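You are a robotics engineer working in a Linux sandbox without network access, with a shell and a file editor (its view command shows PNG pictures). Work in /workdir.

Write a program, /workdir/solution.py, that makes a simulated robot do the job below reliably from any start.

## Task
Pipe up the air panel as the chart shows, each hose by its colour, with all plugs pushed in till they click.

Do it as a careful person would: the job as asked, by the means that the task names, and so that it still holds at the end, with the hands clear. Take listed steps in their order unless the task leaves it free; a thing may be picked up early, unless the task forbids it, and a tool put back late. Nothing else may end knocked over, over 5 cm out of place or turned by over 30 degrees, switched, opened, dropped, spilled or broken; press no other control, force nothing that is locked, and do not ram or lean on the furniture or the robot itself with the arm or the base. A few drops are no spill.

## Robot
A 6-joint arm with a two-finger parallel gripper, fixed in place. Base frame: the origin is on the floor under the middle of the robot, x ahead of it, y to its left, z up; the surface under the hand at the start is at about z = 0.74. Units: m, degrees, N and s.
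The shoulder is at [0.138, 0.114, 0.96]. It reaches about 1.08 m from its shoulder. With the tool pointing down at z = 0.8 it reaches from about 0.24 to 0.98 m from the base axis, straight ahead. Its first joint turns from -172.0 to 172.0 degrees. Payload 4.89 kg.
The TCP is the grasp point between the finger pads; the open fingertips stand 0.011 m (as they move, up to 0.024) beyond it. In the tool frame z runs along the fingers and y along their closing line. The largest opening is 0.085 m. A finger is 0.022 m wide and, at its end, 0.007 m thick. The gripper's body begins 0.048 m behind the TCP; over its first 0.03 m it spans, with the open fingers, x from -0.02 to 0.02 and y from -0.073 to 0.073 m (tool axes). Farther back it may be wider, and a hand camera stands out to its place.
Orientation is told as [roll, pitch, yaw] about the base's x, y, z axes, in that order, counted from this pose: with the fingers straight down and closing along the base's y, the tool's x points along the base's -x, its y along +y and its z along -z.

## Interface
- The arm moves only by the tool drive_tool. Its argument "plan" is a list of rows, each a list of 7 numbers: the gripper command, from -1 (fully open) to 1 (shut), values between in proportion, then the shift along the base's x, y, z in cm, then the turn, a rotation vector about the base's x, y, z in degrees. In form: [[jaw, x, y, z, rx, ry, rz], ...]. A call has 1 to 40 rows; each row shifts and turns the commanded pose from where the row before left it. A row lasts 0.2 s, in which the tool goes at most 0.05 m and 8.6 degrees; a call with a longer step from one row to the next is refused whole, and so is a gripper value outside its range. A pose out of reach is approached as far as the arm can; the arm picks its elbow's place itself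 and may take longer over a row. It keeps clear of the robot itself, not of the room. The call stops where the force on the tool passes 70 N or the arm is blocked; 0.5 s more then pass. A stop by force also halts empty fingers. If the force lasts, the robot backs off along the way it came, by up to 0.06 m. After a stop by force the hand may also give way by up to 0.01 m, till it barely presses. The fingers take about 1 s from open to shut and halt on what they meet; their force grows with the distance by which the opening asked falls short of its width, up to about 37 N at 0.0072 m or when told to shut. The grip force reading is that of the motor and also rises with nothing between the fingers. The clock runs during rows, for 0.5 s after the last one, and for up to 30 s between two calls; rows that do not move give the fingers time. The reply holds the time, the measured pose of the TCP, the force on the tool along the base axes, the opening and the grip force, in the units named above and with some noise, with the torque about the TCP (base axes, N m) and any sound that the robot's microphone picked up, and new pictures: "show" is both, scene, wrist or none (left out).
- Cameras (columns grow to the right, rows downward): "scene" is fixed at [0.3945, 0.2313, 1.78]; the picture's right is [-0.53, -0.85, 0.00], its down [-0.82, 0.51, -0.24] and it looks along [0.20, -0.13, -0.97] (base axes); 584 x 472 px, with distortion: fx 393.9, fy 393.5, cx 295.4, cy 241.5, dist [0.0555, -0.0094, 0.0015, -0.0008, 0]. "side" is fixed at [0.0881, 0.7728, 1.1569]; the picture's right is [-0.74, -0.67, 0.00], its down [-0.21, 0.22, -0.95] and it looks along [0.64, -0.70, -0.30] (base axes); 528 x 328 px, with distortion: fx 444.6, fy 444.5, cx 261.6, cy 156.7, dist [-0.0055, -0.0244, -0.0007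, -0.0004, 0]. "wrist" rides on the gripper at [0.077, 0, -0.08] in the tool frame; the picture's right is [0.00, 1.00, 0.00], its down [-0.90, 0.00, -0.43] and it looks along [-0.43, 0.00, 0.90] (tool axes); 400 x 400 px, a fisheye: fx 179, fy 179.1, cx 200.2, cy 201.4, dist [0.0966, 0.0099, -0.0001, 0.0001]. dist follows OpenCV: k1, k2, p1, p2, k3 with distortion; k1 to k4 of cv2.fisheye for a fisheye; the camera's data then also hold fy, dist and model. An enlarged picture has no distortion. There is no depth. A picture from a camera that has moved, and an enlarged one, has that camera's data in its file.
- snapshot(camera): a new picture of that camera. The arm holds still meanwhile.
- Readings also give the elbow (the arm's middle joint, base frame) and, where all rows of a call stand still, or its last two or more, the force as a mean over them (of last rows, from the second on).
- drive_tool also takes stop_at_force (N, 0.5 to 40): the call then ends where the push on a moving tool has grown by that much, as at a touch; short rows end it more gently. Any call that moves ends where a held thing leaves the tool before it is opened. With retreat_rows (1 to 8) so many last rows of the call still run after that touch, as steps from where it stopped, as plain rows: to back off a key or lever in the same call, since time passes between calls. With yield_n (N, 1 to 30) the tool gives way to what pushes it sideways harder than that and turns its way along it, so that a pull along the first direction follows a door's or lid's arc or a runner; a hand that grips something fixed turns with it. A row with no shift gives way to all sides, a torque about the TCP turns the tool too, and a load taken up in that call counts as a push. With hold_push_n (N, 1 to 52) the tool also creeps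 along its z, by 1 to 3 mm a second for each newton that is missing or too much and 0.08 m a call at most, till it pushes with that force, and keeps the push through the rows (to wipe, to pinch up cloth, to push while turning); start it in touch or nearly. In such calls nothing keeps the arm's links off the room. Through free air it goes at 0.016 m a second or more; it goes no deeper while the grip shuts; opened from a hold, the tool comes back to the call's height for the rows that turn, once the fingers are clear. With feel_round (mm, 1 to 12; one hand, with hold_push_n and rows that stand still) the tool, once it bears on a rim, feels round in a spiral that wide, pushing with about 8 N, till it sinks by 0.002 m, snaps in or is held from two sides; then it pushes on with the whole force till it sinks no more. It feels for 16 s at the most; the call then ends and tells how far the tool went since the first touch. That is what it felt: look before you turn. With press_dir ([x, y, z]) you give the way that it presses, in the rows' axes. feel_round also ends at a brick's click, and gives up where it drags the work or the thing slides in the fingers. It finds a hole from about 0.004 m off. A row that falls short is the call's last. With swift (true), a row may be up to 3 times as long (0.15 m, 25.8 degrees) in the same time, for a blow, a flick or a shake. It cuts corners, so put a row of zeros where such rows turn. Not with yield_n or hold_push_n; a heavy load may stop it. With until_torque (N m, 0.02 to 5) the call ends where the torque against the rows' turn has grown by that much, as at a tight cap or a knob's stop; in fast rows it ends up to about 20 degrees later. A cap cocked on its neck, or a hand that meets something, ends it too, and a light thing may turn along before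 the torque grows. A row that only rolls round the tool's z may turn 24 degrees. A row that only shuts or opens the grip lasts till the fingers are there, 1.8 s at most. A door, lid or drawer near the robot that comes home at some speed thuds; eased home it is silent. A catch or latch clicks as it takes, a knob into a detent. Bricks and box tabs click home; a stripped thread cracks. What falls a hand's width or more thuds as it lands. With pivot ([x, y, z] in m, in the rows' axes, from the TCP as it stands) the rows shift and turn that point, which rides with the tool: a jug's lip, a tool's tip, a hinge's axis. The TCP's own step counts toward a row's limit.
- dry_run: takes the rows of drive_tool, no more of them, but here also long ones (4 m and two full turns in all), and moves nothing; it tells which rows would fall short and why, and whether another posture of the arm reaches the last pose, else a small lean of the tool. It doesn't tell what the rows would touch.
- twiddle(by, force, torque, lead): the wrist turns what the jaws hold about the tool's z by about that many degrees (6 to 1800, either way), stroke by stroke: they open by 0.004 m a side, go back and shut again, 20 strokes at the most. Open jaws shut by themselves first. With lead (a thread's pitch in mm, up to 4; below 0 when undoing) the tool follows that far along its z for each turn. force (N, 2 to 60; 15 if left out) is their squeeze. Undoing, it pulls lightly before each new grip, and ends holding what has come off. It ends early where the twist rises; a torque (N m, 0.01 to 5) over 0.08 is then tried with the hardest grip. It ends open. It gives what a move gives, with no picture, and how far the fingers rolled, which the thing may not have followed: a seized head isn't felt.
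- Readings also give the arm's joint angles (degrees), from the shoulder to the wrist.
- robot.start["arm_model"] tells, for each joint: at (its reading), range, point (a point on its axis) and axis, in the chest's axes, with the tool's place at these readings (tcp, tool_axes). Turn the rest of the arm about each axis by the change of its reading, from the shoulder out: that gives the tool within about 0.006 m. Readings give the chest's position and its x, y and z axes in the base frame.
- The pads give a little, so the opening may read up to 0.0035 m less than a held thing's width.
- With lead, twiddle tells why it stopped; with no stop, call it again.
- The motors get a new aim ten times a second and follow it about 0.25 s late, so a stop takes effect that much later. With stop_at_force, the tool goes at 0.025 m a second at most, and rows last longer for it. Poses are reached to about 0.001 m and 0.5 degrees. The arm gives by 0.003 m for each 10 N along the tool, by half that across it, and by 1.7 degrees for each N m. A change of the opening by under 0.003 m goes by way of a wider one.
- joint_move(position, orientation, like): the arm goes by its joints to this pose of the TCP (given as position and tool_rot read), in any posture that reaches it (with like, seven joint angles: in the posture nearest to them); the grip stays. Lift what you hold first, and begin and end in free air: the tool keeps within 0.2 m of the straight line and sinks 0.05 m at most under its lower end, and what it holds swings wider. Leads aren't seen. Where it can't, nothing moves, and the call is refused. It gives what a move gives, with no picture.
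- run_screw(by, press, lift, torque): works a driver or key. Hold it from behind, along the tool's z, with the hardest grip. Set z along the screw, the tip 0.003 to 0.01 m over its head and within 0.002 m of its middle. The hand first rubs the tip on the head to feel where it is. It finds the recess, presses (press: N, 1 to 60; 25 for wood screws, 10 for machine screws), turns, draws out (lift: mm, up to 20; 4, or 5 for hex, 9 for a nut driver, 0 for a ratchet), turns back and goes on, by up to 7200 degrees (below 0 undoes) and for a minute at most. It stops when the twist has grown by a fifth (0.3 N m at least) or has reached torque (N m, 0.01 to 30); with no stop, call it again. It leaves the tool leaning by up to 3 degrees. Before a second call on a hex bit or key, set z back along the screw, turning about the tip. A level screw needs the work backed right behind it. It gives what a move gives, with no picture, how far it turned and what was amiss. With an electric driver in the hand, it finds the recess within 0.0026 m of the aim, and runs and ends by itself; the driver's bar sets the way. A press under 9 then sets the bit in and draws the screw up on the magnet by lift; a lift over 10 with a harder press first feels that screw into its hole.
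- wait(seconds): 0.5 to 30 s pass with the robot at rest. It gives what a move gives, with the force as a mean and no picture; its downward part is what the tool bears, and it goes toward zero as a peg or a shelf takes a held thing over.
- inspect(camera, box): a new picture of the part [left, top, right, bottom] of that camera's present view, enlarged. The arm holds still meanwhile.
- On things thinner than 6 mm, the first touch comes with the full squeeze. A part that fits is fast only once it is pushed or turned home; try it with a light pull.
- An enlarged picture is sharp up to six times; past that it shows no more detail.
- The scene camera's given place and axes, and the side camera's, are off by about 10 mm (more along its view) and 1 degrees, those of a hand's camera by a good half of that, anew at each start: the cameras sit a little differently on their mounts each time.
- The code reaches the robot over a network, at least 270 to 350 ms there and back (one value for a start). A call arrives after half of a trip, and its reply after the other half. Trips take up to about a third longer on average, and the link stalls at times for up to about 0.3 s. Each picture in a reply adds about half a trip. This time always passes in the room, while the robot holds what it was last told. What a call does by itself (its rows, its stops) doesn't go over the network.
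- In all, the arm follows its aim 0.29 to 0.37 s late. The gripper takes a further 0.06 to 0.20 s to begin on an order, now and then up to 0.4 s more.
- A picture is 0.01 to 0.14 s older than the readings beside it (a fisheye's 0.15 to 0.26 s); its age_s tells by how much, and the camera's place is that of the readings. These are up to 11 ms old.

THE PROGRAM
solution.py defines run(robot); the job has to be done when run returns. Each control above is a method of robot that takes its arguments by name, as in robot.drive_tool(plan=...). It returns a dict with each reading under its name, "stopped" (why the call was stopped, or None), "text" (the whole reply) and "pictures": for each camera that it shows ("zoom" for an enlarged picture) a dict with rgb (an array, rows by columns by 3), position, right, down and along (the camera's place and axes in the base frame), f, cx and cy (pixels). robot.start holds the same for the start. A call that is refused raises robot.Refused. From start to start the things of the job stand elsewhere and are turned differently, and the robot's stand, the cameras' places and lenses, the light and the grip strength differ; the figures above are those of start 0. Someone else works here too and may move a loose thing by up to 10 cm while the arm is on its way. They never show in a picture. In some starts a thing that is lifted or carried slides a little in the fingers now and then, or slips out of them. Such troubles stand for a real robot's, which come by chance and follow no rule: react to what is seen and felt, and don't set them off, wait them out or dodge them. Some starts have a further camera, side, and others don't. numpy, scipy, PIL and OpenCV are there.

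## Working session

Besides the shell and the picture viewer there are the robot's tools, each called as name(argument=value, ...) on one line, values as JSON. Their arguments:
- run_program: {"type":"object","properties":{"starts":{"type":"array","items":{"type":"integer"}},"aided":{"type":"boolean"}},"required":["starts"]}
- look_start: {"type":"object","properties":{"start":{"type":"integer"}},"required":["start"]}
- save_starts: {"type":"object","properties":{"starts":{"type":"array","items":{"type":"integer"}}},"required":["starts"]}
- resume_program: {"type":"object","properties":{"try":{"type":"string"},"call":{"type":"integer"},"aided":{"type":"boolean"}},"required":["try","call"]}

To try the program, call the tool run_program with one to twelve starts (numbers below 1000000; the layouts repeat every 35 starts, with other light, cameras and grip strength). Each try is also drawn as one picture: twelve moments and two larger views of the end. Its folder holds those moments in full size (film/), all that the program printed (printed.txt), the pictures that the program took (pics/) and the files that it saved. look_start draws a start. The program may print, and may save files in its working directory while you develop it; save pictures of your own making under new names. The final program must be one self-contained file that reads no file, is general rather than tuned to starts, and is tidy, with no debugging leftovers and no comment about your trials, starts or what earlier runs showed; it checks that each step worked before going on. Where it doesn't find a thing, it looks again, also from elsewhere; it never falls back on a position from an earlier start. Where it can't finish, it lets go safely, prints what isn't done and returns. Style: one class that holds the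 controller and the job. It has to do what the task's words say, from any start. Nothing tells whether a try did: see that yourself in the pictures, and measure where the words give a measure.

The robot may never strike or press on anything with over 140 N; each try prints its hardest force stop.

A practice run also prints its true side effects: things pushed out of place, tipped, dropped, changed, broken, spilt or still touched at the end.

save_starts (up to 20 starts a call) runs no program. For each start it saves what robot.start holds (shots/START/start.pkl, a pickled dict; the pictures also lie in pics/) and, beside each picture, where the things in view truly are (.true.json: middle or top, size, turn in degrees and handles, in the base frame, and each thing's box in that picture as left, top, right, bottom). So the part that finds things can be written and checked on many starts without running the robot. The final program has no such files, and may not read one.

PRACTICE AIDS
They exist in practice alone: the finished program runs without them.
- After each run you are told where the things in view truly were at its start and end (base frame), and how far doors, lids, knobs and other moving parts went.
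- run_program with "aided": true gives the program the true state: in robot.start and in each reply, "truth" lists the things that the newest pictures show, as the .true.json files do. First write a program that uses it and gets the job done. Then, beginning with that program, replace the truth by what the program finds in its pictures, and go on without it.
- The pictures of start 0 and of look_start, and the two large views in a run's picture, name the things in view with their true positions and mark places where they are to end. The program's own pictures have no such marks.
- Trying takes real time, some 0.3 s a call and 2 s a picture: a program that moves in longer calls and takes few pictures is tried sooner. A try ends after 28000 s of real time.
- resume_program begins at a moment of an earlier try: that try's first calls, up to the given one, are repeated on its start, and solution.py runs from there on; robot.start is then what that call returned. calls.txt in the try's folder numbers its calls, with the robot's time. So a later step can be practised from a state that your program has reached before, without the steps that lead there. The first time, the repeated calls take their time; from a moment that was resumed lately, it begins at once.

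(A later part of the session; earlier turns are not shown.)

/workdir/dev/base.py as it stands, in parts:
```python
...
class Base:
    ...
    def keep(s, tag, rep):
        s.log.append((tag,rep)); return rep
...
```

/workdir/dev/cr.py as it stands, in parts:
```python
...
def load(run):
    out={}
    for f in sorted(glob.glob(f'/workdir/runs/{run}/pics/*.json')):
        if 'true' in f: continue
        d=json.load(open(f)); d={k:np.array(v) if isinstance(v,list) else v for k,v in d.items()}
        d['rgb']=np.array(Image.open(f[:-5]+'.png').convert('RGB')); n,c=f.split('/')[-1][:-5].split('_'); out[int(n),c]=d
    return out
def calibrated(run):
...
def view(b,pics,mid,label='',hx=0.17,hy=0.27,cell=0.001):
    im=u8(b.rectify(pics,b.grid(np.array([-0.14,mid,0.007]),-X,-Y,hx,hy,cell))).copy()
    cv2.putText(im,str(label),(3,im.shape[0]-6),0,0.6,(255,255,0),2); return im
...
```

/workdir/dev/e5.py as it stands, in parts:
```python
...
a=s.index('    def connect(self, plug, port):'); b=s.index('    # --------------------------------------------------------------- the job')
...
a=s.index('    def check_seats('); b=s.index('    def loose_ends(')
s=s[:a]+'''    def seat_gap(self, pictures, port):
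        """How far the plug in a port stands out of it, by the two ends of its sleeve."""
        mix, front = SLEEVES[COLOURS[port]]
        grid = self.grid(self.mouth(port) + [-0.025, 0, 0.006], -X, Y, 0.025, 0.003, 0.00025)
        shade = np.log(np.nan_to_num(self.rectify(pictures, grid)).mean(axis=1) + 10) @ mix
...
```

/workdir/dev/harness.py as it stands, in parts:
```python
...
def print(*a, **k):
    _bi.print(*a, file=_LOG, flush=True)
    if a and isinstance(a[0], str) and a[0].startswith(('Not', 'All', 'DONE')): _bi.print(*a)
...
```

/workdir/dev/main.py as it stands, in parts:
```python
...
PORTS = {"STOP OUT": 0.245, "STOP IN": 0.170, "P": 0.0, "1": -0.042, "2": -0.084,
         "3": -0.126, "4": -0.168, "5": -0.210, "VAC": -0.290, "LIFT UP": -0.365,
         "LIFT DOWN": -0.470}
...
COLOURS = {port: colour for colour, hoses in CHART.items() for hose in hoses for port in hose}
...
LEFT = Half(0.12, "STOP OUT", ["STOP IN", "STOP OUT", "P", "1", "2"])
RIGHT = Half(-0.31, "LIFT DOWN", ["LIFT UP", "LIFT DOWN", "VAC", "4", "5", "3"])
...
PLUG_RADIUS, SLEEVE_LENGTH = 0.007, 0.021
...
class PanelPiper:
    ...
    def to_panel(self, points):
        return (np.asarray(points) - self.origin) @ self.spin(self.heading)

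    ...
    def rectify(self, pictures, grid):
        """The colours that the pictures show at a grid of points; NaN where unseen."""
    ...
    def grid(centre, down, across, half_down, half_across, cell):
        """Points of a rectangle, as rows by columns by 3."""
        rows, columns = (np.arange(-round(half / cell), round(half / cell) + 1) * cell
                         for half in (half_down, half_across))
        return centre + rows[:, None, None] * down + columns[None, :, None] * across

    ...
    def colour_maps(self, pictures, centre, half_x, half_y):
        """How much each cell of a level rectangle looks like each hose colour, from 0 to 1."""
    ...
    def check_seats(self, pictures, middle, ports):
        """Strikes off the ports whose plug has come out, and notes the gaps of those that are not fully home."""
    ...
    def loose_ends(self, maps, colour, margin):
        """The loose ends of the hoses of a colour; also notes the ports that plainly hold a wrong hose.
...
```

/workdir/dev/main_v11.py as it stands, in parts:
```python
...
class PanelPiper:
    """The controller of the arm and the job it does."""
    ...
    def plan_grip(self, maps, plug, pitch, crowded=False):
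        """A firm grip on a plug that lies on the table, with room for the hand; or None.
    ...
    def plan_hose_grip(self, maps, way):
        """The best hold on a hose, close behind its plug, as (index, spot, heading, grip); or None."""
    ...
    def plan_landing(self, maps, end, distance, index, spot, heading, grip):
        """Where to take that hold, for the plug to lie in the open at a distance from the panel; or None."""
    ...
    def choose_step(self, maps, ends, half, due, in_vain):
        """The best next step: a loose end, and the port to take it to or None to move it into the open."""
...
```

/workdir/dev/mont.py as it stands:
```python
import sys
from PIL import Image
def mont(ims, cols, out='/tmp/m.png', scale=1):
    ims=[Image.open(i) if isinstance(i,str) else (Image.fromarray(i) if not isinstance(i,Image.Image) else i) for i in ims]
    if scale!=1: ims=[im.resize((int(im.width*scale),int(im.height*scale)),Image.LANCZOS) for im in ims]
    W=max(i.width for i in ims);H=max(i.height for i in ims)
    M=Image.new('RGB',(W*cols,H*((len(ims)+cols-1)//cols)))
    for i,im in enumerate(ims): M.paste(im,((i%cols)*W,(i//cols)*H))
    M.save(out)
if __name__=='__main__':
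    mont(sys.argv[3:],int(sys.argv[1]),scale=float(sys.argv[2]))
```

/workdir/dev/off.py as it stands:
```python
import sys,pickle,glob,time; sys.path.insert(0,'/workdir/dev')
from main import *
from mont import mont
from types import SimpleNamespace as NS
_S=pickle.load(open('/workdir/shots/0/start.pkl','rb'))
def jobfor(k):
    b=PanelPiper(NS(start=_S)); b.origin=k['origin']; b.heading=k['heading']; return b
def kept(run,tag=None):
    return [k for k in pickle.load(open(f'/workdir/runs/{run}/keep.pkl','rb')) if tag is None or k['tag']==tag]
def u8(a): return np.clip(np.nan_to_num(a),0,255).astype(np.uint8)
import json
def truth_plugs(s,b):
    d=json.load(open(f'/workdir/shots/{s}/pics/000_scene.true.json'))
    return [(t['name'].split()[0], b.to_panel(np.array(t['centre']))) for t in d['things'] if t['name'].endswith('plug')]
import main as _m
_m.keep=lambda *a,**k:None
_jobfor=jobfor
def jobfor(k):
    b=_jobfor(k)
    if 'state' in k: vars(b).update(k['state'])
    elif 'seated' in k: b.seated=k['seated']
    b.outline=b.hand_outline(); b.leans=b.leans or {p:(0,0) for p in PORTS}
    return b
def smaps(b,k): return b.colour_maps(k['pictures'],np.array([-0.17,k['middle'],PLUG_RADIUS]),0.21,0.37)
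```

```bash
cd /workdir/dev; cat t56.py; cat harness.py; grep -n "keep(\|print(" main.py; ls ../runs/*/keep.pkl | wc -l; df -h /workdir /tmp | tail -2; python3 - <<'E'
from off import *
k=kept('030_start144','survey')[0]; print(k.keys(), k['state'].keys() if 'state' in k else None)
E
```

```text
# t56.py RUN:call ... : what step would be chosen, drawn
from off import *
_m=sys.modules['main']; _m.print=lambda *a:print(*a) if a[0] in('tug','ways') else None
out=[]
for a in sys.argv[1:]:
    run,c=a.split(':'); k=next(k for k in kept(run,'survey') if k['call']>=int(c)); b=jobfor(k); m=smaps(b,k)
    half=LEFT if k['middle']>-0.1 else RIGHT
    cols={COLOURS[p] for p in half.ports if p not in b.seated}
    ends=[e for c in sorted(cols) for e in b.loose_ends(m,c,8)]
    end,port=b.choose_step(m,ends,half.ports,0); print(a,end and end.plug.centre.round(3),port)
    g=b.grid(np.array([-0.17,k['middle'],PLUG_RADIUS]),X,Y,0.21,0.37,CELL); im=np.ascontiguousarray(u8(b.rectify(k['pictures'],g)))
    px=lambda p:tuple(((p[:2]-m['corner'])/CELL).astype(int)[::-1].tolist())
    if end:
        cv2.circle(im,px(end.plug.centre),5,(0,255,0),1)
        h=b.plan_hose_grip(m,end.way); goal=h and b.plan_landing(m,end,0.09 if port else 0.16,*h)
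        if goal is not None and not (port and b.plan_grip(m,end.plug,0)): cv2.arrowedLine(im,px(h[1]),px(goal),(255,0,0),1)
    out.append(im[80:400,70:570][::-1,::-1])
mont(out,3,out='/tmp/a.png')


# ---- development harness
import copy as _copy, base64 as _b64, pickle as _pickle, traceback as _tb, builtins as _bi
_LOG = open('log.txt', 'w'); KEEP = []
def print(*a, **k):
    _bi.print(*a, file=_LOG, flush=True)
    if a and isinstance(a[0], str) and a[0].startswith(('Not', 'All', 'DONE')): _bi.print(*a)
def keep(tag, job, **data):
    KEEP.append(dict(tag=tag, origin=job.origin.copy(), heading=job.heading, call=job.robot.n, truths=list(job.robot.truths), state=_copy.deepcopy({k: v for k, v in vars(job).items() if k not in ('robot', 'reply', 'lens')}), **data))
class _Logged:
    def __init__(s, robot): s._r = robot; s.start = robot.start; s.Refused = robot.Refused; s.n = 0; s.truth = None; s.truths = []
    def __getattr__(s, name):
        def call(**kw):
            r = getattr(s._r, name)(**kw); s.n += 1; s.truth = r.get('truth'); s.truths = (s.truths + [s.truth])[-2:]
            if name == 'drive_tool':
                extra = [l for l in r['text'].split('\n') if not l.startswith(('t:','position','tool_rot','force:','torque','opening','grip_force','joint','elbow','chest','mean','hardest','stops so'))]
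                print(f"   #{s.n} t{r['t']} n{len(kw['plan'])} p{r['position']} r{r['tool_rot']} F{r['force']} o{r['opening']} e{r['joint angles'][3]}", str(extra or '')[:200])
            elif name != 'dry_run' or 'short' in r['text']: print(f"   #{s.n} {name}", r['text'][:110] if name == 'dry_run' else '')
            return r
        return call
def run(robot):
    if 'RESUME' in globals():
        job = PanelPiper.__new__(PanelPiper); vars(job).update(_pickle.loads(_b64.b64decode(RESUME)))
        job.lens['rgb'] = np.zeros(job.lens['rgb'], np.uint8)
        job.robot = _Logged(robot); job.reply = robot.start; job.adopt_pose()
    else: job = PanelPiper(_Logged(robot))
    job.robot.job = job
    try: develop(job)
    except Exception:
        print(_tb.format_exc()); _bi.print(_tb.format_exc()[-600:])
    finally: _pickle.dump(KEEP, open('keep.pkl', 'wb'))
183:        print("   d", np.round(1000 * (self.reply["position"] - self.aim), 1), np.round(self.measured_angles() - self.angles, 1))  #DEV
357:        print("calib", [len(b) for _, b in sightings], round(miss, 2), np.round(self.camera_error * 1000, 1), np.round(self.origin, 4), round(self.heading, 2))  #DEV
668:                    print("clutter", round(shifts[shift], 2)) if not free else None  #DEV
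694:        keep('hover', self, pictures=[picture], place=place, plug_heading=heading)  #DEV
760:                print("tug", index, spot.round(3), round(heading), grip[2:], "->", goals[best].round(3), "plug to", landing[best].round(3), merit[best].round(3))  #DEV
814:        keep(tag, self, pictures=[picture], grip=tuple(grip), tcp=self.tcp(), tool=tool, truth=self.robot.truth, **data)  #DEV
850:            print("put back")  #DEV
877:            print("retreat")  #DEV
900:            print("hover", np.round(seen.centre - plug.centre, 4), seen.heading - plug.heading, round(seen.score, 2))  #DEV
902:                print("unseen")  #DEV
906:            print("grip", grip)  #DEV
992:                print("seat lost", port, round(shown, 2), round(gap, 4))  #DEV
995:                print("seat gap", port, round(shown, 2), round(gap, 4))  #DEV
1013:        print(colour, [(port or np.round(p.centre[:2], 3).tolist(), round(p.heading), round(p.score, 2)) for p, port in zip(ends, ports)])  #DEV
1027:        print("ways", [(round(c), w) for c, w in pairings], len(readings))  #DEV
1083:            keep('survey', self, pictures=pictures, middle=middle)  #DEV
1094:                print("seat wrong", wrong)  #DEV
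1100:            print("-->", end and end.plug, port)  #DEV
1123:                print("The panel was not found.")
1125:            print(f"A call was refused: {refusal}")
1133:            print(f"Not done: the right hose is not fully home in {', '.join(missing)}.")
1135:            print("All hoses are plugged in." if checked else "Not done: the last check of the plugs.")
113
/dev/vda        252G  5.2G   77G   7% /
/dev/vda        252G  5.2G   77G   7% /
dict_keys(['tag', 'origin', 'heading', 'call', 'truths', 'state', 'pictures', 'middle']) dict_keys(['origin', 'heading', 'camera_error', 'jaw', 'aim', 'angles', 'lens_axes', 'reading_bias', 'seated', 'gaps', 'first_gaps', 'astray', 'pairings', 'mishaps', 'leans', 'outline'])
```

```bash
cd /workdir/dev; cat > t61.py <<'E'
# collect surveys before a first end is plugged, with the ends as read and the step that was taken
from cr import *
import main as M, io, contextlib
from multiprocessing import Pool
def entry(run,n,b,pics,mid,after,place):
    half=LEFT if mid>-0.1 else RIGHT
    firsts=[p for p in half.ports if not p.isdigit() and p!='P' and p not in b.seated]
    if not firsts: return []
    maps=b.colour_maps(pics,np.array([-0.17,mid,PLUG_RADIUS]),0.21,0.37)
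    cols={COLOURS[p] for p in half.ports if p not in b.seated}
    ends=[e for c in sorted(cols) for e in b.loose_ends(maps,c,8)]
    small={k:(v.astype(np.float32) if getattr(v,'ndim',0)==2 else v) for k,v in maps.items() if k in ('things','corner','level','eye')}
    return [dict(run=run,n=n,left=half is LEFT,mid=mid,seated=set(b.seated),mishaps=list(b.mishaps),leans=b.leans,ends=ends,maps=small,origin=b.origin,heading=b.heading,after=after,place=place,im=view(b,pics,half.middle,f'{run} {n}'))]
def one(run):
    out=[]
    with contextlib.redirect_stdout(io.StringIO()):
        if glob.glob(f'/workdir/runs/{run}/keep.pkl'):
            K=kept(run)
            for i,k in enumerate(K):
                if k['tag']!='survey': continue
                later=[q for q in K[i+1:] if q['tag']=='survey']
                nxt=K[i+1] if i+1<len(K) else {}
                e=entry(run,k['call'],jobfor(k),k['pictures'],k['middle'],later[0]['state']['seated'] if later else set(),nxt.get('place'))
                for x in e: x['total']=sum((q['middle']>-0.1)==x['left'] for q in K if q['tag']=='survey')
                out+=e
        else:
            b,Z_,S=calibrated(run); seats=[]
            for n,pics,mid in S:
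                b.seated=set(PORTS)|{'AIR'}; b.check_seats(pics,mid,(LEFT if mid>-0.1 else RIGHT).ports); seats.append(set(b.seated))
            for i,(n,pics,mid) in enumerate(S[:-1]):
                b.seated=seats[i]; nx=Z_[min(q for q in Z_ if q>n+1)]
                e=entry(run,n,b,pics,mid,seats[i+1],b.to_panel(nx['position']))
                for x in e: x['total']=sum((q[2]>-0.1)==x['left'] for q in S)
                out+=e
    return out
if __name__=='__main__':
    runs=sorted(r.split('/')[-1] for p in sys.argv[1:] for r in glob.glob(f'/workdir/runs/{p}_*'))
    with Pool(2) as p: R=sum(p.map(one,runs,1),[])
    pickle.dump(R,open('/tmp/firsts.pkl','wb')); print(len(R))
E
export OMP_NUM_THREADS=1 OPENBLAS_NUM_THREADS=1; time python3 t61.py 023 025 027 030 037
```

```text
multiprocessing.pool.RemoteTraceback: 
"""
Traceback (most recent call last):
  File "/workdir/dev/t61.py", line 27, in one
    b,Z_,S=calibrated(run); seats=[]
           ~~~~~~~~~~^^^^^
  File "/workdir/dev/cr.py", line 14, in calibrated
    st=dict(_S,pictures={c:P[0,c] for c in ('scene','wrist')})
                           ~^^^^^
KeyError: (0, 'scene')
"""

The above exception was the direct cause of the following exception:

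Traceback (most recent call last):
  File "/workdir/dev/t61.py", line 38, in <module>
    with Pool(2) as p: R=sum(p.map(one,runs,1),[])
                             ~~~~~^^^^^^^^^^^^
KeyError: (0, 'scene')

real	3m42.063s
user	7m6.067s
sys	0m4.017s
```

```bash
cd /workdir; ls runs/*/keep.pkl | cut -d/ -f2 | cut -d_ -f1 | uniq -c | tr '\n' ' '; echo; ls runs/*/pics/000_scene.json | cut -d/ -f2 | tr '\n' ' '; for p in 023 025 027 030 037; do for r in runs/${p}_*; do [ -f $r/keep.pkl ] || [ -f $r/pics/000_scene.json ] || echo missing $r; done; done
```

```text
     10 009       1 010       6 011       1 012       1 013       2 014       3 015       3 016       8 017       1 018       1 019       8 020       8 021       6 022      10 023      10 025       5 026      10 027       6 028      11 030       1 034       1 035 
037_start424 037_start425 037_start426 037_start427 037_start428 037_start429 037_start430 037_start431 037_start432 037_start433 037_start434 037_start435 missing runs/023_start105
missing runs/023_start114
missing runs/025_start119
missing runs/025_start128
missing runs/027_start131
missing runs/027_start140
missing runs/030_start149
```

```bash
cd /workdir/dev; sed -i "s|^        else:\$|        elif glob.glob(f'/workdir/runs/{run}/pics/000_scene.json'):|" t61.py; export OMP_NUM_THREADS=1 OPENBLAS_NUM_THREADS=1; time python3 t61.py 023 025 027 030 037
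cat > t62.py <<'E'
from cr import *
R=pickle.load(open('/tmp/firsts.pkl','rb'))
by={}
for r in R:
    new=[p for p in (r['after']-r['seated']) if p in (LEFT if r['left'] else RIGHT).ports and not p.isdigit() and p!='P']
    key=(r['run'],'L' if r['left'] else 'R'); by.setdefault(key,[r['total']])
    if new and r['place'] is not None:
        e=min(r['ends'],key=lambda e:np.linalg.norm(e.plug.centre[:2]-r['place'][:2]))
        if e.goals.get(new[0]): by[key].append(new[0])
for side in 'LR':
    for name,sel in (('loop',lambda v:len(v)>1),('none',lambda v:len(v)==1)):
        print(side,name,[(k[0][-3:],int(k[0].split('start')[1])%35,*v) for k,v in by.items() if k[1]==side and sel(v)] if name=='loop' else sorted(v[0] for k,v in by.items() if k[1]==side and sel(v)))
E
python3 t62.py
```

```text
multiprocessing.pool.RemoteTraceback: 
"""
Traceback (most recent call last):
  File "/workdir/dev/t61.py", line 23, in one
    e=entry(run,k['call'],jobfor(k),k['pictures'],k['middle'],later[0]['state']['seated'] if later else set(),nxt.get('place'))
  File "/workdir/dev/t61.py", line 11, in entry
    ends=[e for c in sorted(cols) for e in b.loose_ends(maps,c,8)]
                                           ~~~~~~~~~~~~^^^^^^^^^^
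  File "/workdir/dev/main.py", line 1020, in loose_ends
    pairings = self.pair_up(ends, ways)
  File "/workdir/dev/main.py", line 600, in pair_up
    recalled = (earlier_doubts[(orders[:, :1] ^ orders[:, 1:]) - 1] + moved - moved.min()).min(axis=0)
                ~~~~~~~~~~~~~~~~~~~~~~~~~~~~~~~~~~~~~~~~~~~~~~~~~~~~^~~~~~~
ValueError: operands could not be broadcast together with shapes (24,3,4) (24,1) 
"""

The above exception was the direct cause of the following exception:

Traceback (most recent call last):
  File "/workdir/dev/t61.py", line 38, in <module>
    with Pool(2) as p: R=sum(p.map(one,runs,1),[])
                             ~~~~~^^^^^^^^^^^^
ValueError: operands could not be broadcast together with shapes (24,3,4) (24,1) 

real	3m39.032s
user	7m3.780s
sys	0m5.078s
Traceback (most recent call last):
  File "/workdir/dev/t62.py", line 2, in <module>
    R=pickle.load(open('/tmp/firsts.pkl','rb'))
                  ~~~~^^^^^^^^^^^^^^^^^^^^^^^^
FileNotFoundError: [Errno 2] No such file or directory: '/tmp/firsts.pkl'
```

```bash
cd /workdir/dev; sed -i "s|^    half=LEFT if mid>-0.1 else RIGHT|    half=LEFT if mid>-0.1 else RIGHT\n    if run.startswith('023'): b.pairings={}|" t61.py
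python3 - <<'E'
s=open('t61.py').read()
s=s.replace("if __name__","def safe(run):\n    try: return one(run)\n    except Exception as e: print(run,repr(e)); return []\nif __name__").replace("p.map(one","p.map(safe")
open('t61.py','w').write(s)
E
export OMP_NUM_THREADS=1 OPENBLAS_NUM_THREADS=1; time python3 t61.py 023 025 027 030 037; python3 t62.py
```

```text
350
L loop [('109', 4, 9, 'STOP IN'), ('118', 13, 10, 'STOP OUT'), ('132', 27, 7, 'STOP IN'), ('134', 29, 8, 'STOP OUT'), ('135', 30, 7, 'STOP IN'), ('139', 34, 7, 'STOP IN'), ('144', 4, 11, 'STOP IN'), ('433', 13, np.int64(9), 'STOP OUT')]
L none [np.int64(6), np.int64(6), 7, 7, 7, 7, 7, 7, 7, 7, 7, 7, 7, np.int64(7), np.int64(7), 8, 8, 8, 8, 8, 8, 8, 8, 8, 8, 8, 8, 8, 8, 8, np.int64(8), np.int64(8), np.int64(8), np.int64(8), 9, 9, 9, 9, np.int64(9), 10, 10, 10, 10, np.int64(10), np.int64(32)]
R loop [('122', 17, 10, 'LIFT UP'), ('124', 19, 12, 'LIFT DOWN'), ('142', 2, 9, 'LIFT UP'), ('146', 6, 9, 'LIFT DOWN'), ('151', 11, 11, 'VAC'), ('431', 11, np.int64(12), 'VAC')]
R none [8, 8, 8, np.int64(8), 9, 9, 9, 9, 9, 9, 9, 9, 9, 9, 9, 9, 9, 9, 9, 9, np.int64(9), np.int64(9), np.int64(9), np.int64(9), 10, 10, 10, 10, 10, 10, 10, 10, 10, 10, 10, 10, 10, 10, 10, np.int64(10), np.int64(10), np.int64(10), np.int64(10), np.int64(10), 11, 11, np.int64(11)]
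real	4m22.763s
user	8m26.850s
sys	0m5.543s
```

```bash
cd /workdir/dev; cat > t63.py <<'E'
# which step does the present main choose in the collected situations; draws those with a looping end or a changed choice
from cr import *
import main_v11 as old, main as new, io, contextlib
R=pickle.load(open('/tmp/firsts.pkl','rb'))
def choice(M,r):
    b=M.PanelPiper(NS(start=_S)); b.origin,b.heading,b.seated,b.mishaps,b.leans=r['origin'],r['heading'],r['seated'],r['mishaps'],r['leans']
    half=M.LEFT if r['left'] else M.RIGHT
    due=half.ports[:3] if r['left'] else half.ports
    with contextlib.redirect_stdout(io.StringIO()):
        e,p=b.choose_step(r['maps'],r['ends'],half,due,0)
        ready=bool(p and b.plan_grip(r['maps'],e.plug,b.leans[p][0]))
    return e,p,ready,b
from off import _S
def px(r,p): return (int((( 0.12 if r['left'] else -0.31)+0.27-p[1])*1000),int((0.03-p[0])*1000))
if __name__=='__main__':
  ims=[]
  for r in R:
    e,p,ready,_=choice(old,r); f,q,rd,b=choice(new,r)
    if (sys.argv[1]=='loop' and p and e.goals[p] and ready) or (sys.argv[1]=='diff' and (e is not f or p!=q)):
        im=r['im'].copy()
        cv2.circle(im,px(r,e.plug.centre),14,(255,0,0),2); cv2.putText(im,f'{p} {ready}',(330,330),0,0.6,(255,0,0),2)
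        if sys.argv[1]=='diff':
            cv2.circle(im,px(r,f.plug.centre),18,(0,255,0),2); cv2.putText(im,f'{q} {rd}',(330,305),0,0.6,(0,255,0),2)
            if not rd:
                with contextlib.redirect_stdout(io.StringIO()):
                    h=b.plan_hose_grip(r['maps'],f.way); g=h and b.plan_landing(r['maps'],f,0.09 if q else 0.16,*h)
                if g is not None: cv2.arrowedLine(im,px(r,h[1]),px(r,g),(0,255,0),2)
        ims.append(im)
  print(len(ims)); a=int(sys.argv[2]) if sys.argv[2:] else 0
  mont(ims[a:a+20],4,'/tmp/a.png',0.8)
E
python3 t63.py loop
```

```text
13
```

View /tmp/a.png

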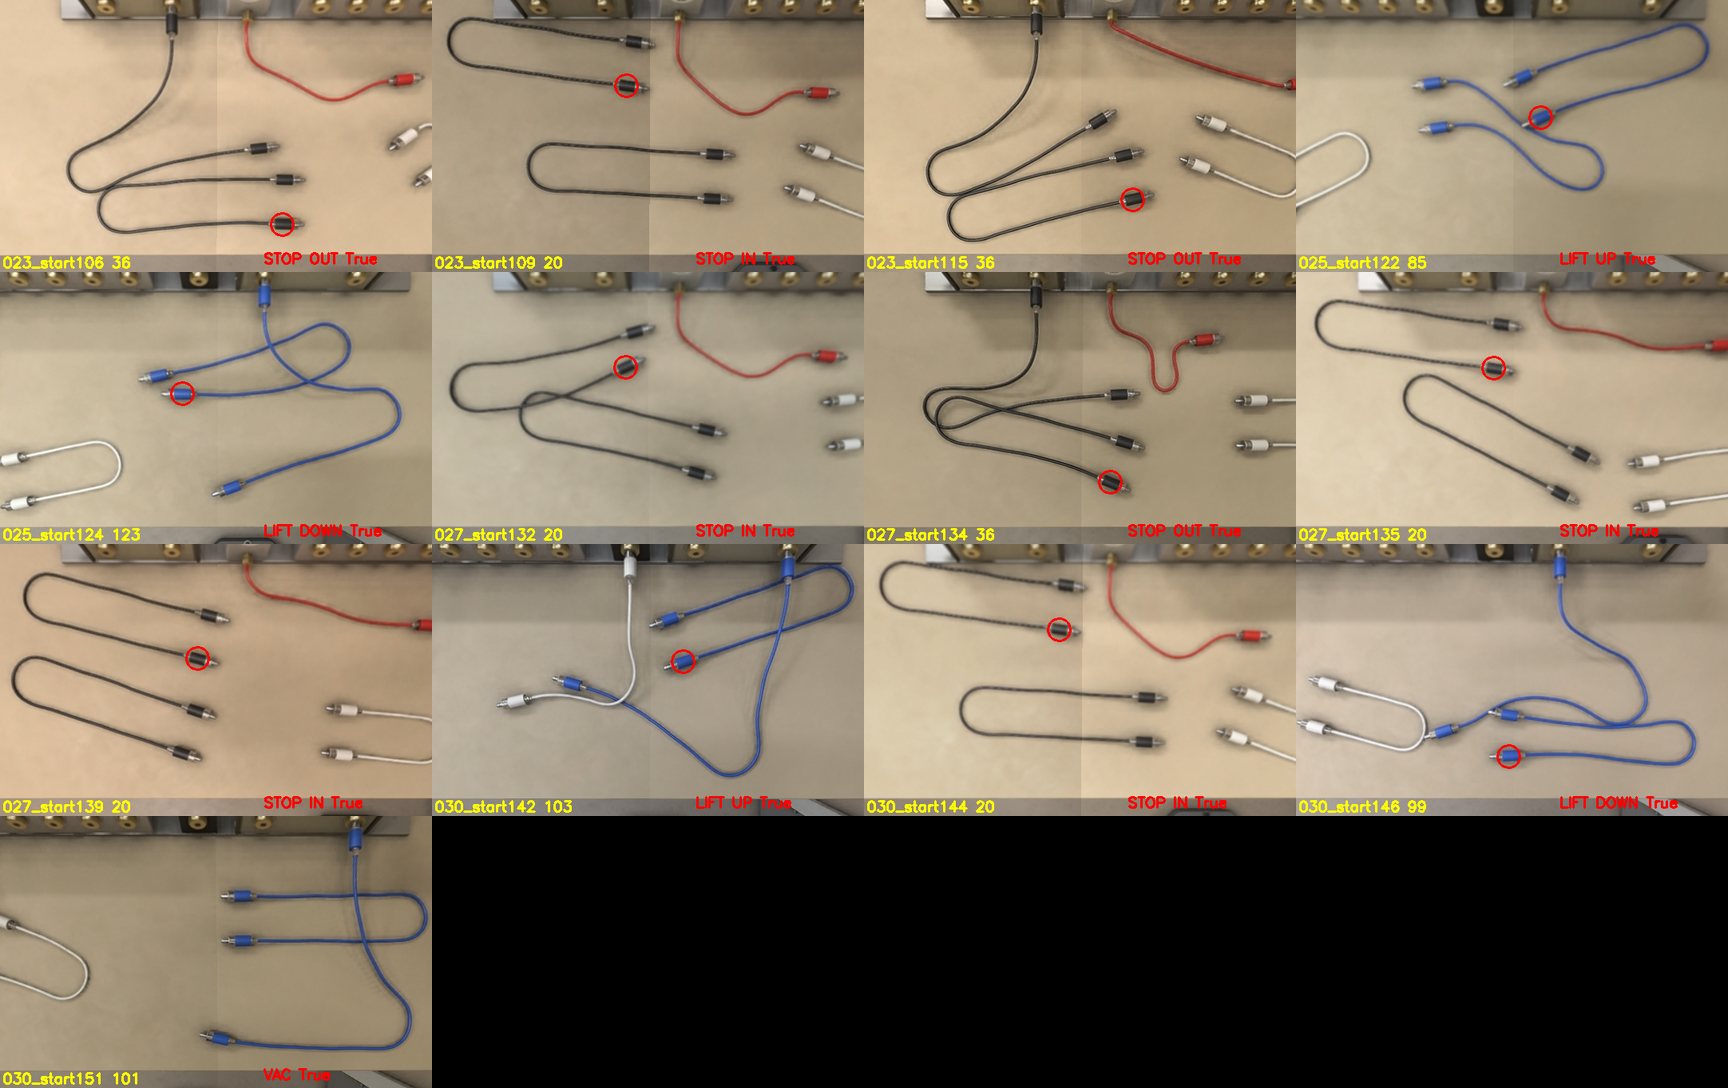

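```bash
cd /workdir/dev; cat > t64.py <<'E'
from t63 import *
ims=[]
for r in R:
    e0,p,ready,b=choice(new,r)
    for e in r['ends']:
        if e.plug.centre[0]>-0.05 and e.plug.score:
            with contextlib.redirect_stdout(io.StringIO()):
                g=b.plan_grip(r['maps'],e.plug,0); gc=b.plan_grip(r['maps'],e.plug,0,True); h=b.plan_hose_grip(r['maps'],e.way); goal=h and b.plan_landing(r['maps'],e,0.09,*h)
            print(r['run'][-3:],int(r['run'].split('start')[1])%35,r['n'],e.plug.colour,e.plug.centre[:2].round(3),round(e.plug.heading),'grip',g and g.roll,gc and gc.roll,'hose',h and (h[0],h[3][2:]),'chosen' if e is e0 else '',r['total'])
            if not gc:
                im=r['im'].copy(); cv2.circle(im,px(r,e.plug.centre),14,(255,0,0),2)
                if goal is not None: cv2.arrowedLine(im,px(r,h[1]),px(r,goal),(0,255,0),2)
                ims.append(im)
mont(ims[:12],4,'/tmp/a.png',0.8)
E
python3 t64.py
```

```text
108 3 71 blue [-0.048 -0.361] 82 grip -10 -10 hose (2, (0, -10))  10
108 3 87 blue [-0.047 -0.361] 84 grip -10 -10 hose (2, (0, -10))  10
108 3 103 blue [-0.048 -0.361] 82 grip -10 -10 hose (2, (0, -10))  10
108 3 119 blue [-0.048 -0.361] 82 grip -10 -10 hose (2, (0, -10))  10
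108 3 131 blue [-0.047 -0.361] 82 grip -10 -10 hose (2, (0, -10)) chosen 10
109 4 20 black [-0.022  0.138] -96 grip None None hose (58, (-12, 0))  9
109 4 36 black [-0.029  0.133] -62 grip None None hose (13, (0, 0))  9
109 4 71 blue [-0.038 -0.253] 52 grip -15 -15 hose (3, (0, 0)) chosen 10
110 5 71 blue [-0.035 -0.303] 96 grip -15 -15 hose (2, (0, 20)) chosen 11
110 5 87 blue [-0.034 -0.302] 96 grip -15 -15 hose (2, (0, 20)) chosen 11
113 8 71 blue [-0.045 -0.349] 90 grip -10 -10 hose (2, (0, -10))  10
113 8 87 blue [-0.045 -0.35 ] 90 grip -10 -10 hose (2, (0, -10))  10
113 8 103 blue [-0.045 -0.35 ] 90 grip -10 -10 hose (2, (0, -10))  10
113 8 119 blue [-0.045 -0.35 ] 90 grip -10 -10 hose (2, (0, -10))  10
113 8 131 blue [-0.045 -0.35 ] 86 grip -10 -10 hose (2, (0, -10)) chosen 10
117 12 71 blue [-0.046 -0.354] 90 grip -10 -10 hose (2, (0, -10))  9
117 12 87 blue [-0.047 -0.352] 90 grip -5 -5 hose (2, (0, 10))  9
117 12 103 blue [-0.046 -0.354] 90 grip -10 -10 hose (2, (0, -10))  9
117 12 119 blue [-0.047 -0.354] 90 grip -5 -5 hose (2, (0, -10))  9
117 12 131 blue [-0.047 -0.354] 90 grip None -5 hose (2, (0, -10)) chosen 9
118 13 20 black [-0.018  0.055] -84 grip None None hose (3, (0, 20)) chosen 10
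118 13 27 black [-0.018  0.054] -84 grip None None hose (50, (-12, 0))  10
118 13 43 black [-0.018  0.055] -82 grip None None hose (4, (0, 20))  10
118 13 90 blue [-0.046 -0.213] 72 grip -10 -10 hose (2, (0, -10)) chosen 8
120 15 83 blue [-0.033 -0.363] 74 grip -15 -15 hose (2, (0, -10))  10
120 15 99 blue [-0.032 -0.363] 76 grip None None hose (4, (0, -10))  10
120 15 115 blue [-0.032 -0.363] 76 grip None None hose (3, (0, -10))  10
120 15 131 blue [-0.032 -0.363] 76 grip None None hose (3, (0, -10))  10
120 15 143 blue [-0.032 -0.363] 76 grip None None hose (3, (0, -10)) chosen 10
123 18 93 blue [-0.041 -0.344] 118 grip -15 -15 hose (2, (0, 20))  9
123 18 109 blue [-0.041 -0.342] 120 grip -15 -15 hose (2, (0, 20))  9
123 18 125 blue [-0.04  -0.343] 122 grip -15 -15 hose (2, (0, 20))  9
123 18 141 blue [-0.041 -0.344] 118 grip None -15 hose (2, (0, 20))  9
123 18 153 blue [-0.041 -0.343] 118 grip None -15 hose (2, (0, 20)) chosen 9
125 20 85 blue [-0.05  -0.295] 90 grip -5 -5 hose (2, (0, 10)) chosen 10
132 27 20 black [-0.045  0.137] -74 grip 10 10 hose (2, (0, 10))  7
132 27 36 black [-0.045  0.136] -74 grip 10 10 hose (10, (0, 0))  7
135 30 20 black [-0.035  0.134] -96 grip 15 15 hose (2, (0, -20))  7
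135 30 36 black [-0.041  0.13 ] -66 grip 15 15 hose (2, (0, 20))  7
136 31 20 black [-0.028  0.136] -80 grip None None hose (2, (0, 20)) chosen 9
136 31 97 blue [-0.037 -0.372] 64 grip -15 -15 hose (2, (0, -10))  10
136 31 113 blue [-0.037 -0.372] 64 grip -15 -15 hose (2, (0, -10))  10
136 31 129 blue [-0.037 -0.372] 62 grip -15 -15 hose (2, (0, -10))  10
136 31 145 blue [-0.036 -0.371] 64 grip -15 -15 hose (2, (0, -10))  10
136 31 157 blue [-0.037 -0.371] 62 grip -15 -15 hose (2, (0, -10)) chosen 10
138 33 71 blue [-0.049 -0.33 ] 82 grip -5 -5 hose (2, (0, -10)) chosen 9
139 34 71 blue [-0.033 -0.355] 64 grip None None hose (2, (0, -10)) chosen 9
143 3 71 blue [-0.049 -0.361] 80 grip -10 -10 hose (2, (0, -10))  10
143 3 87 blue [-0.048 -0.361] 84 grip -10 -10 hose (2, (0, -10))  10
143 3 103 blue [-0.048 -0.361] 84 grip -10 -10 hose (2, (0, -10))  10
143 3 119 blue [-0.048 -0.362] 84 grip -10 -10 hose (2, (0, -10))  10
143 3 131 blue [-0.048 -0.361] 84 grip -10 -10 hose (2, (0, -10)) chosen 10
144 4 20 black [-0.021  0.138] -98 grip None None hose (58, (-12, 0))  11
144 4 36 black [-0.028  0.133] -64 grip None None hose (12, (0, 0))  11
144 4 71 blue [-0.038 -0.254] 52 grip -15 -15 hose (3, (0, 0)) chosen 9
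145 5 71 blue [-0.035 -0.302] 98 grip -15 -15 hose (2, (0, 20)) chosen 11
148 8 71 blue [-0.047 -0.349] 90 grip -5 -5 hose (2, (0, -10))  9
148 8 87 blue [-0.046 -0.349] 90 grip -10 -10 hose (2, (0, -10))  9
148 8 103 blue [-0.046 -0.349] 90 grip -10 -10 hose (2, (0, -10))  9
148 8 119 blue [-0.046 -0.349] 90 grip -10 -10 hose (2, (0, -10))  9
148 8 131 blue [-0.047 -0.349] 90 grip -5 -5 hose (2, (0, -10)) chosen 9
152 12 71 blue [-0.045 -0.353] 90 grip -10 -10 hose (2, (0, -10))  10
152 12 87 blue [-0.045 -0.354] 90 grip -10 -10 hose (2, (0, -10))  10
152 12 103 blue [-0.046 -0.354] 90 grip -10 -10 hose (2, (0, -10))  10
152 12 119 blue [-0.046 -0.352] 90 grip -10 -10 hose (2, (0, -10))  10
152 12 131 blue [-0.046 -0.354] 90 grip -10 -10 hose (2, (0, -10)) chosen 10
424 4 47 black [-0.022  0.139] -98 grip None None hose (59, (-12, 0)) chosen 32
424 4 66 black [-0.01   0.118] -66 grip None None hose (16, (-22, 0))  32
424 4 105 blue [-0.038 -0.253] 52 grip -15 -15 hose (2, (0, 0)) chosen 10
425 5 84 blue [-0.034 -0.303] 98 grip -15 -15 hose (2, (0, 20))  9
428 8 84 blue [-0.046 -0.349] 90 grip -10 -10 hose (2, (0, -10))  9
428 8 101 blue [-0.045 -0.349] 90 grip -10 -10 hose (2, (0, -10))  9
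428 8 118 blue [-0.046 -0.351] 90 grip -10 -10 hose (2, (0, -10))  9
428 8 134 blue [-0.046 -0.35 ] 90 grip -10 -10 hose (2, (0, -10))  9
428 8 148 blue [-0.046 -0.349] 88 grip -10 -10 hose (2, (0, -10)) chosen 9
432 12 84 blue [-0.046 -0.354] 88 grip -10 -10 hose (2, (0, -10))  11
432 12 101 blue [-0.046 -0.353] 90 grip -10 -10 hose (2, (0, -10))  11
432 12 118 blue [-0.046 -0.353] 90 grip -10 -10 hose (2, (0, -10))  11
432 12 134 blue [-0.046 -0.352] 90 grip -10 -10 hose (2, (0, -10))  11
432 12 148 blue [-0.046 -0.352] 90 grip -10 -10 hose (2, (0, -10)) chosen 11
433 13 24 black [-0.019  0.054] -82 grip None None hose (4, (0, 20)) chosen 9
433 13 40 black [-0.019  0.054] -82 grip None None hose (4, (0, 20)) chosen 9
433 13 59 black [-0.019  0.053] -82 grip None None hose (4, (0, 20)) chosen 9
433 13 98 blue [-0.046 -0.213] 74 grip -10 -10 hose (2, (0, -10)) chosen 9
435 15 98 blue [-0.033 -0.362] 74 grip -15 -15 hose (3, (0, -10))  10
435 15 115 blue [-0.033 -0.362] 74 grip -15 -15 hose (3, (0, -10))  10
435 15 131 blue [-0.033 -0.362] 74 grip -15 -15 hose (2, (0, -10))  10
435 15 147 blue [-0.033 -0.362] 74 grip -15 -15 hose (2, (0, -10))  10
435 15 161 blue [-0.033 -0.363] 74 grip -15 -15 hose (3, (0, -10)) chosen 10
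```

View /tmp/a.png

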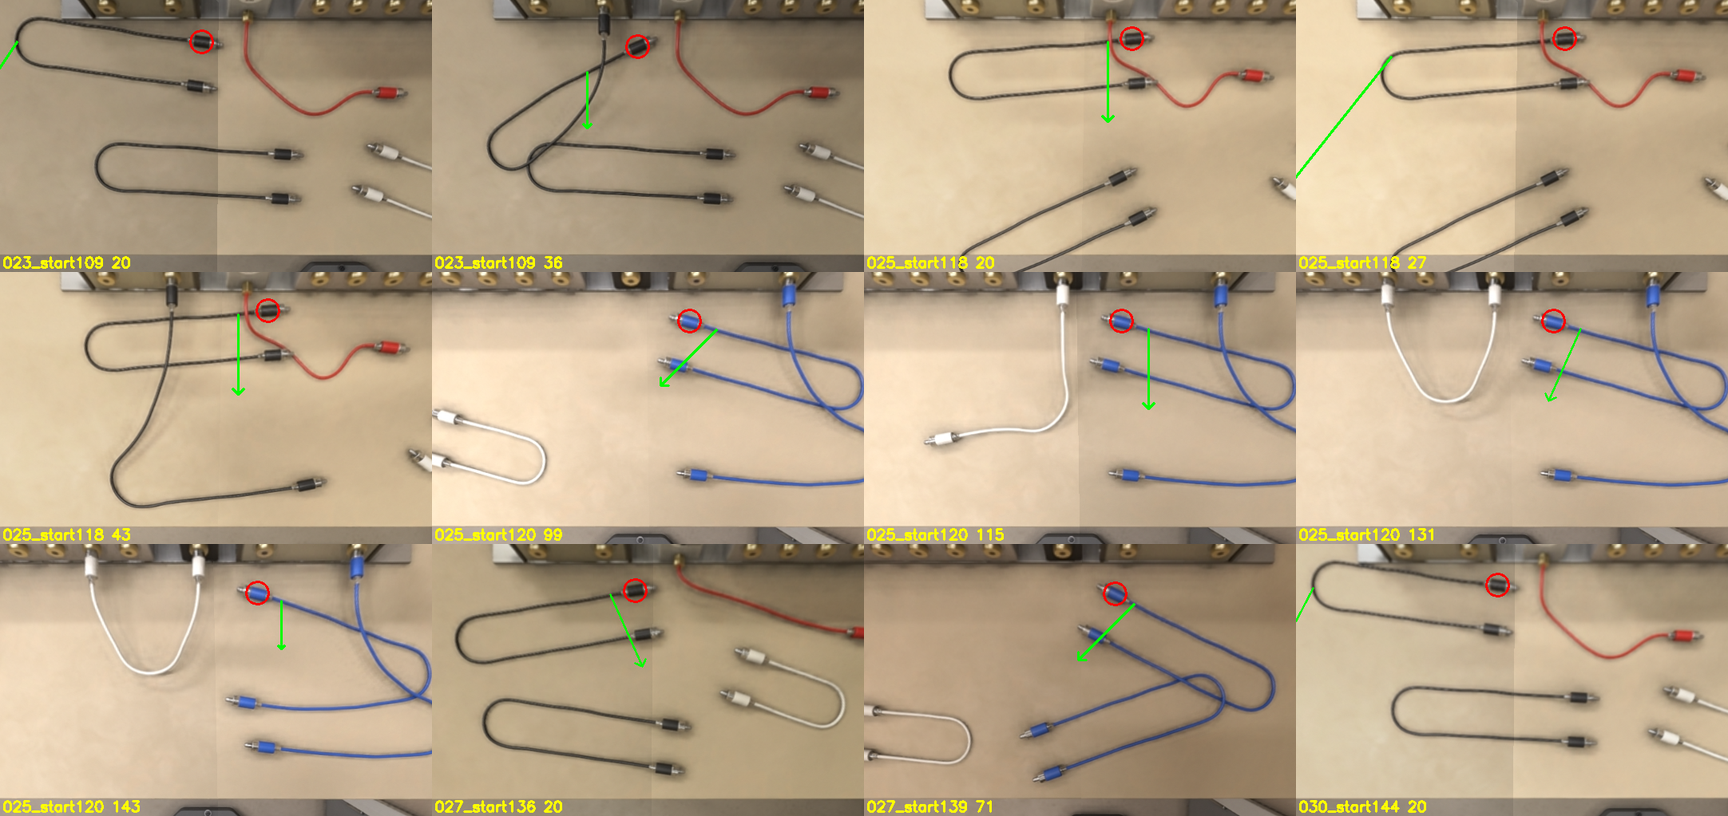

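```bash
cd /workdir/dev; cat > t65.py <<'E'
from cr import *
ims=[]
for run in ('037_start424','037_start425','037_start433','037_start428'):
    b,Z_,S=calibrated(run); P=load(run)
    im=u8(b.rectify([P[0,'scene']],b.grid(np.array([-0.1,-0.1,0.0]),-X,-Y,0.26,0.85,0.002))).copy()
    for y in np.arange(-0.8,0.71,0.1): 
        c=int((0.75-y)/0.002); cv2.line(im,(c,250),(c,260),(255,255,0),1); cv2.putText(im,f'{y:.1f}',(c-12,245),0,0.4,(255,255,0),1)
    ims.append(im)
mont(ims,2,'/tmp/a.png')
E
python3 t65.py >/dev/null; python3 - <<'E'
from t63 import *
for r in R:
    if r['run'][-3:] in('109','144','424') and r['left'] and r['n'] in (20,47):
        e0,p,ready,b=choice(new,r); print(r['seated'],p,ready)
        e=max(r['ends'],key=lambda e:e.plug.centre[0]); h=b.plan_hose_grip(r['maps'],e.way); b.plan_landing(r['maps'],e,0.09,*h); b.plan_landing(r['maps'],e,0.16,*h)
E
```

```text
{'AIR'} STOP IN True
tug 58 [-0.023  0.369  0.   ] 8 (-12, 0) -> [-0.203  0.489] plug to [-0.097  0.284] 0.048
tug 58 [-0.023  0.369  0.   ] 8 (-12, 0) -> [-0.223  0.489] plug to [-0.108  0.288] 0.034
{'AIR'} STOP IN True
tug 58 [-0.025  0.369  0.   ] 8 (-12, 0) -> [-0.215  0.469] plug to [-0.098  0.27 ] 0.049
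tug 58 [-0.025  0.369  0.   ] 8 (-12, 0) -> [-0.225  0.489] plug to [-0.109  0.289] 0.034
{'LIFT DOWN', 'LIFT UP', '5', 'VAC', 'STOP IN', '3', '4', 'AIR'} STOP OUT False
tug 59 [-0.025  0.371  0.   ] 12 (-12, 0) -> [-0.215  0.471] plug to [-0.098  0.27 ] 0.049
tug 59 [-0.025  0.371  0.   ] 12 (-12, 0) -> [-0.225  0.491] plug to [-0.109  0.29 ] 0.034
```

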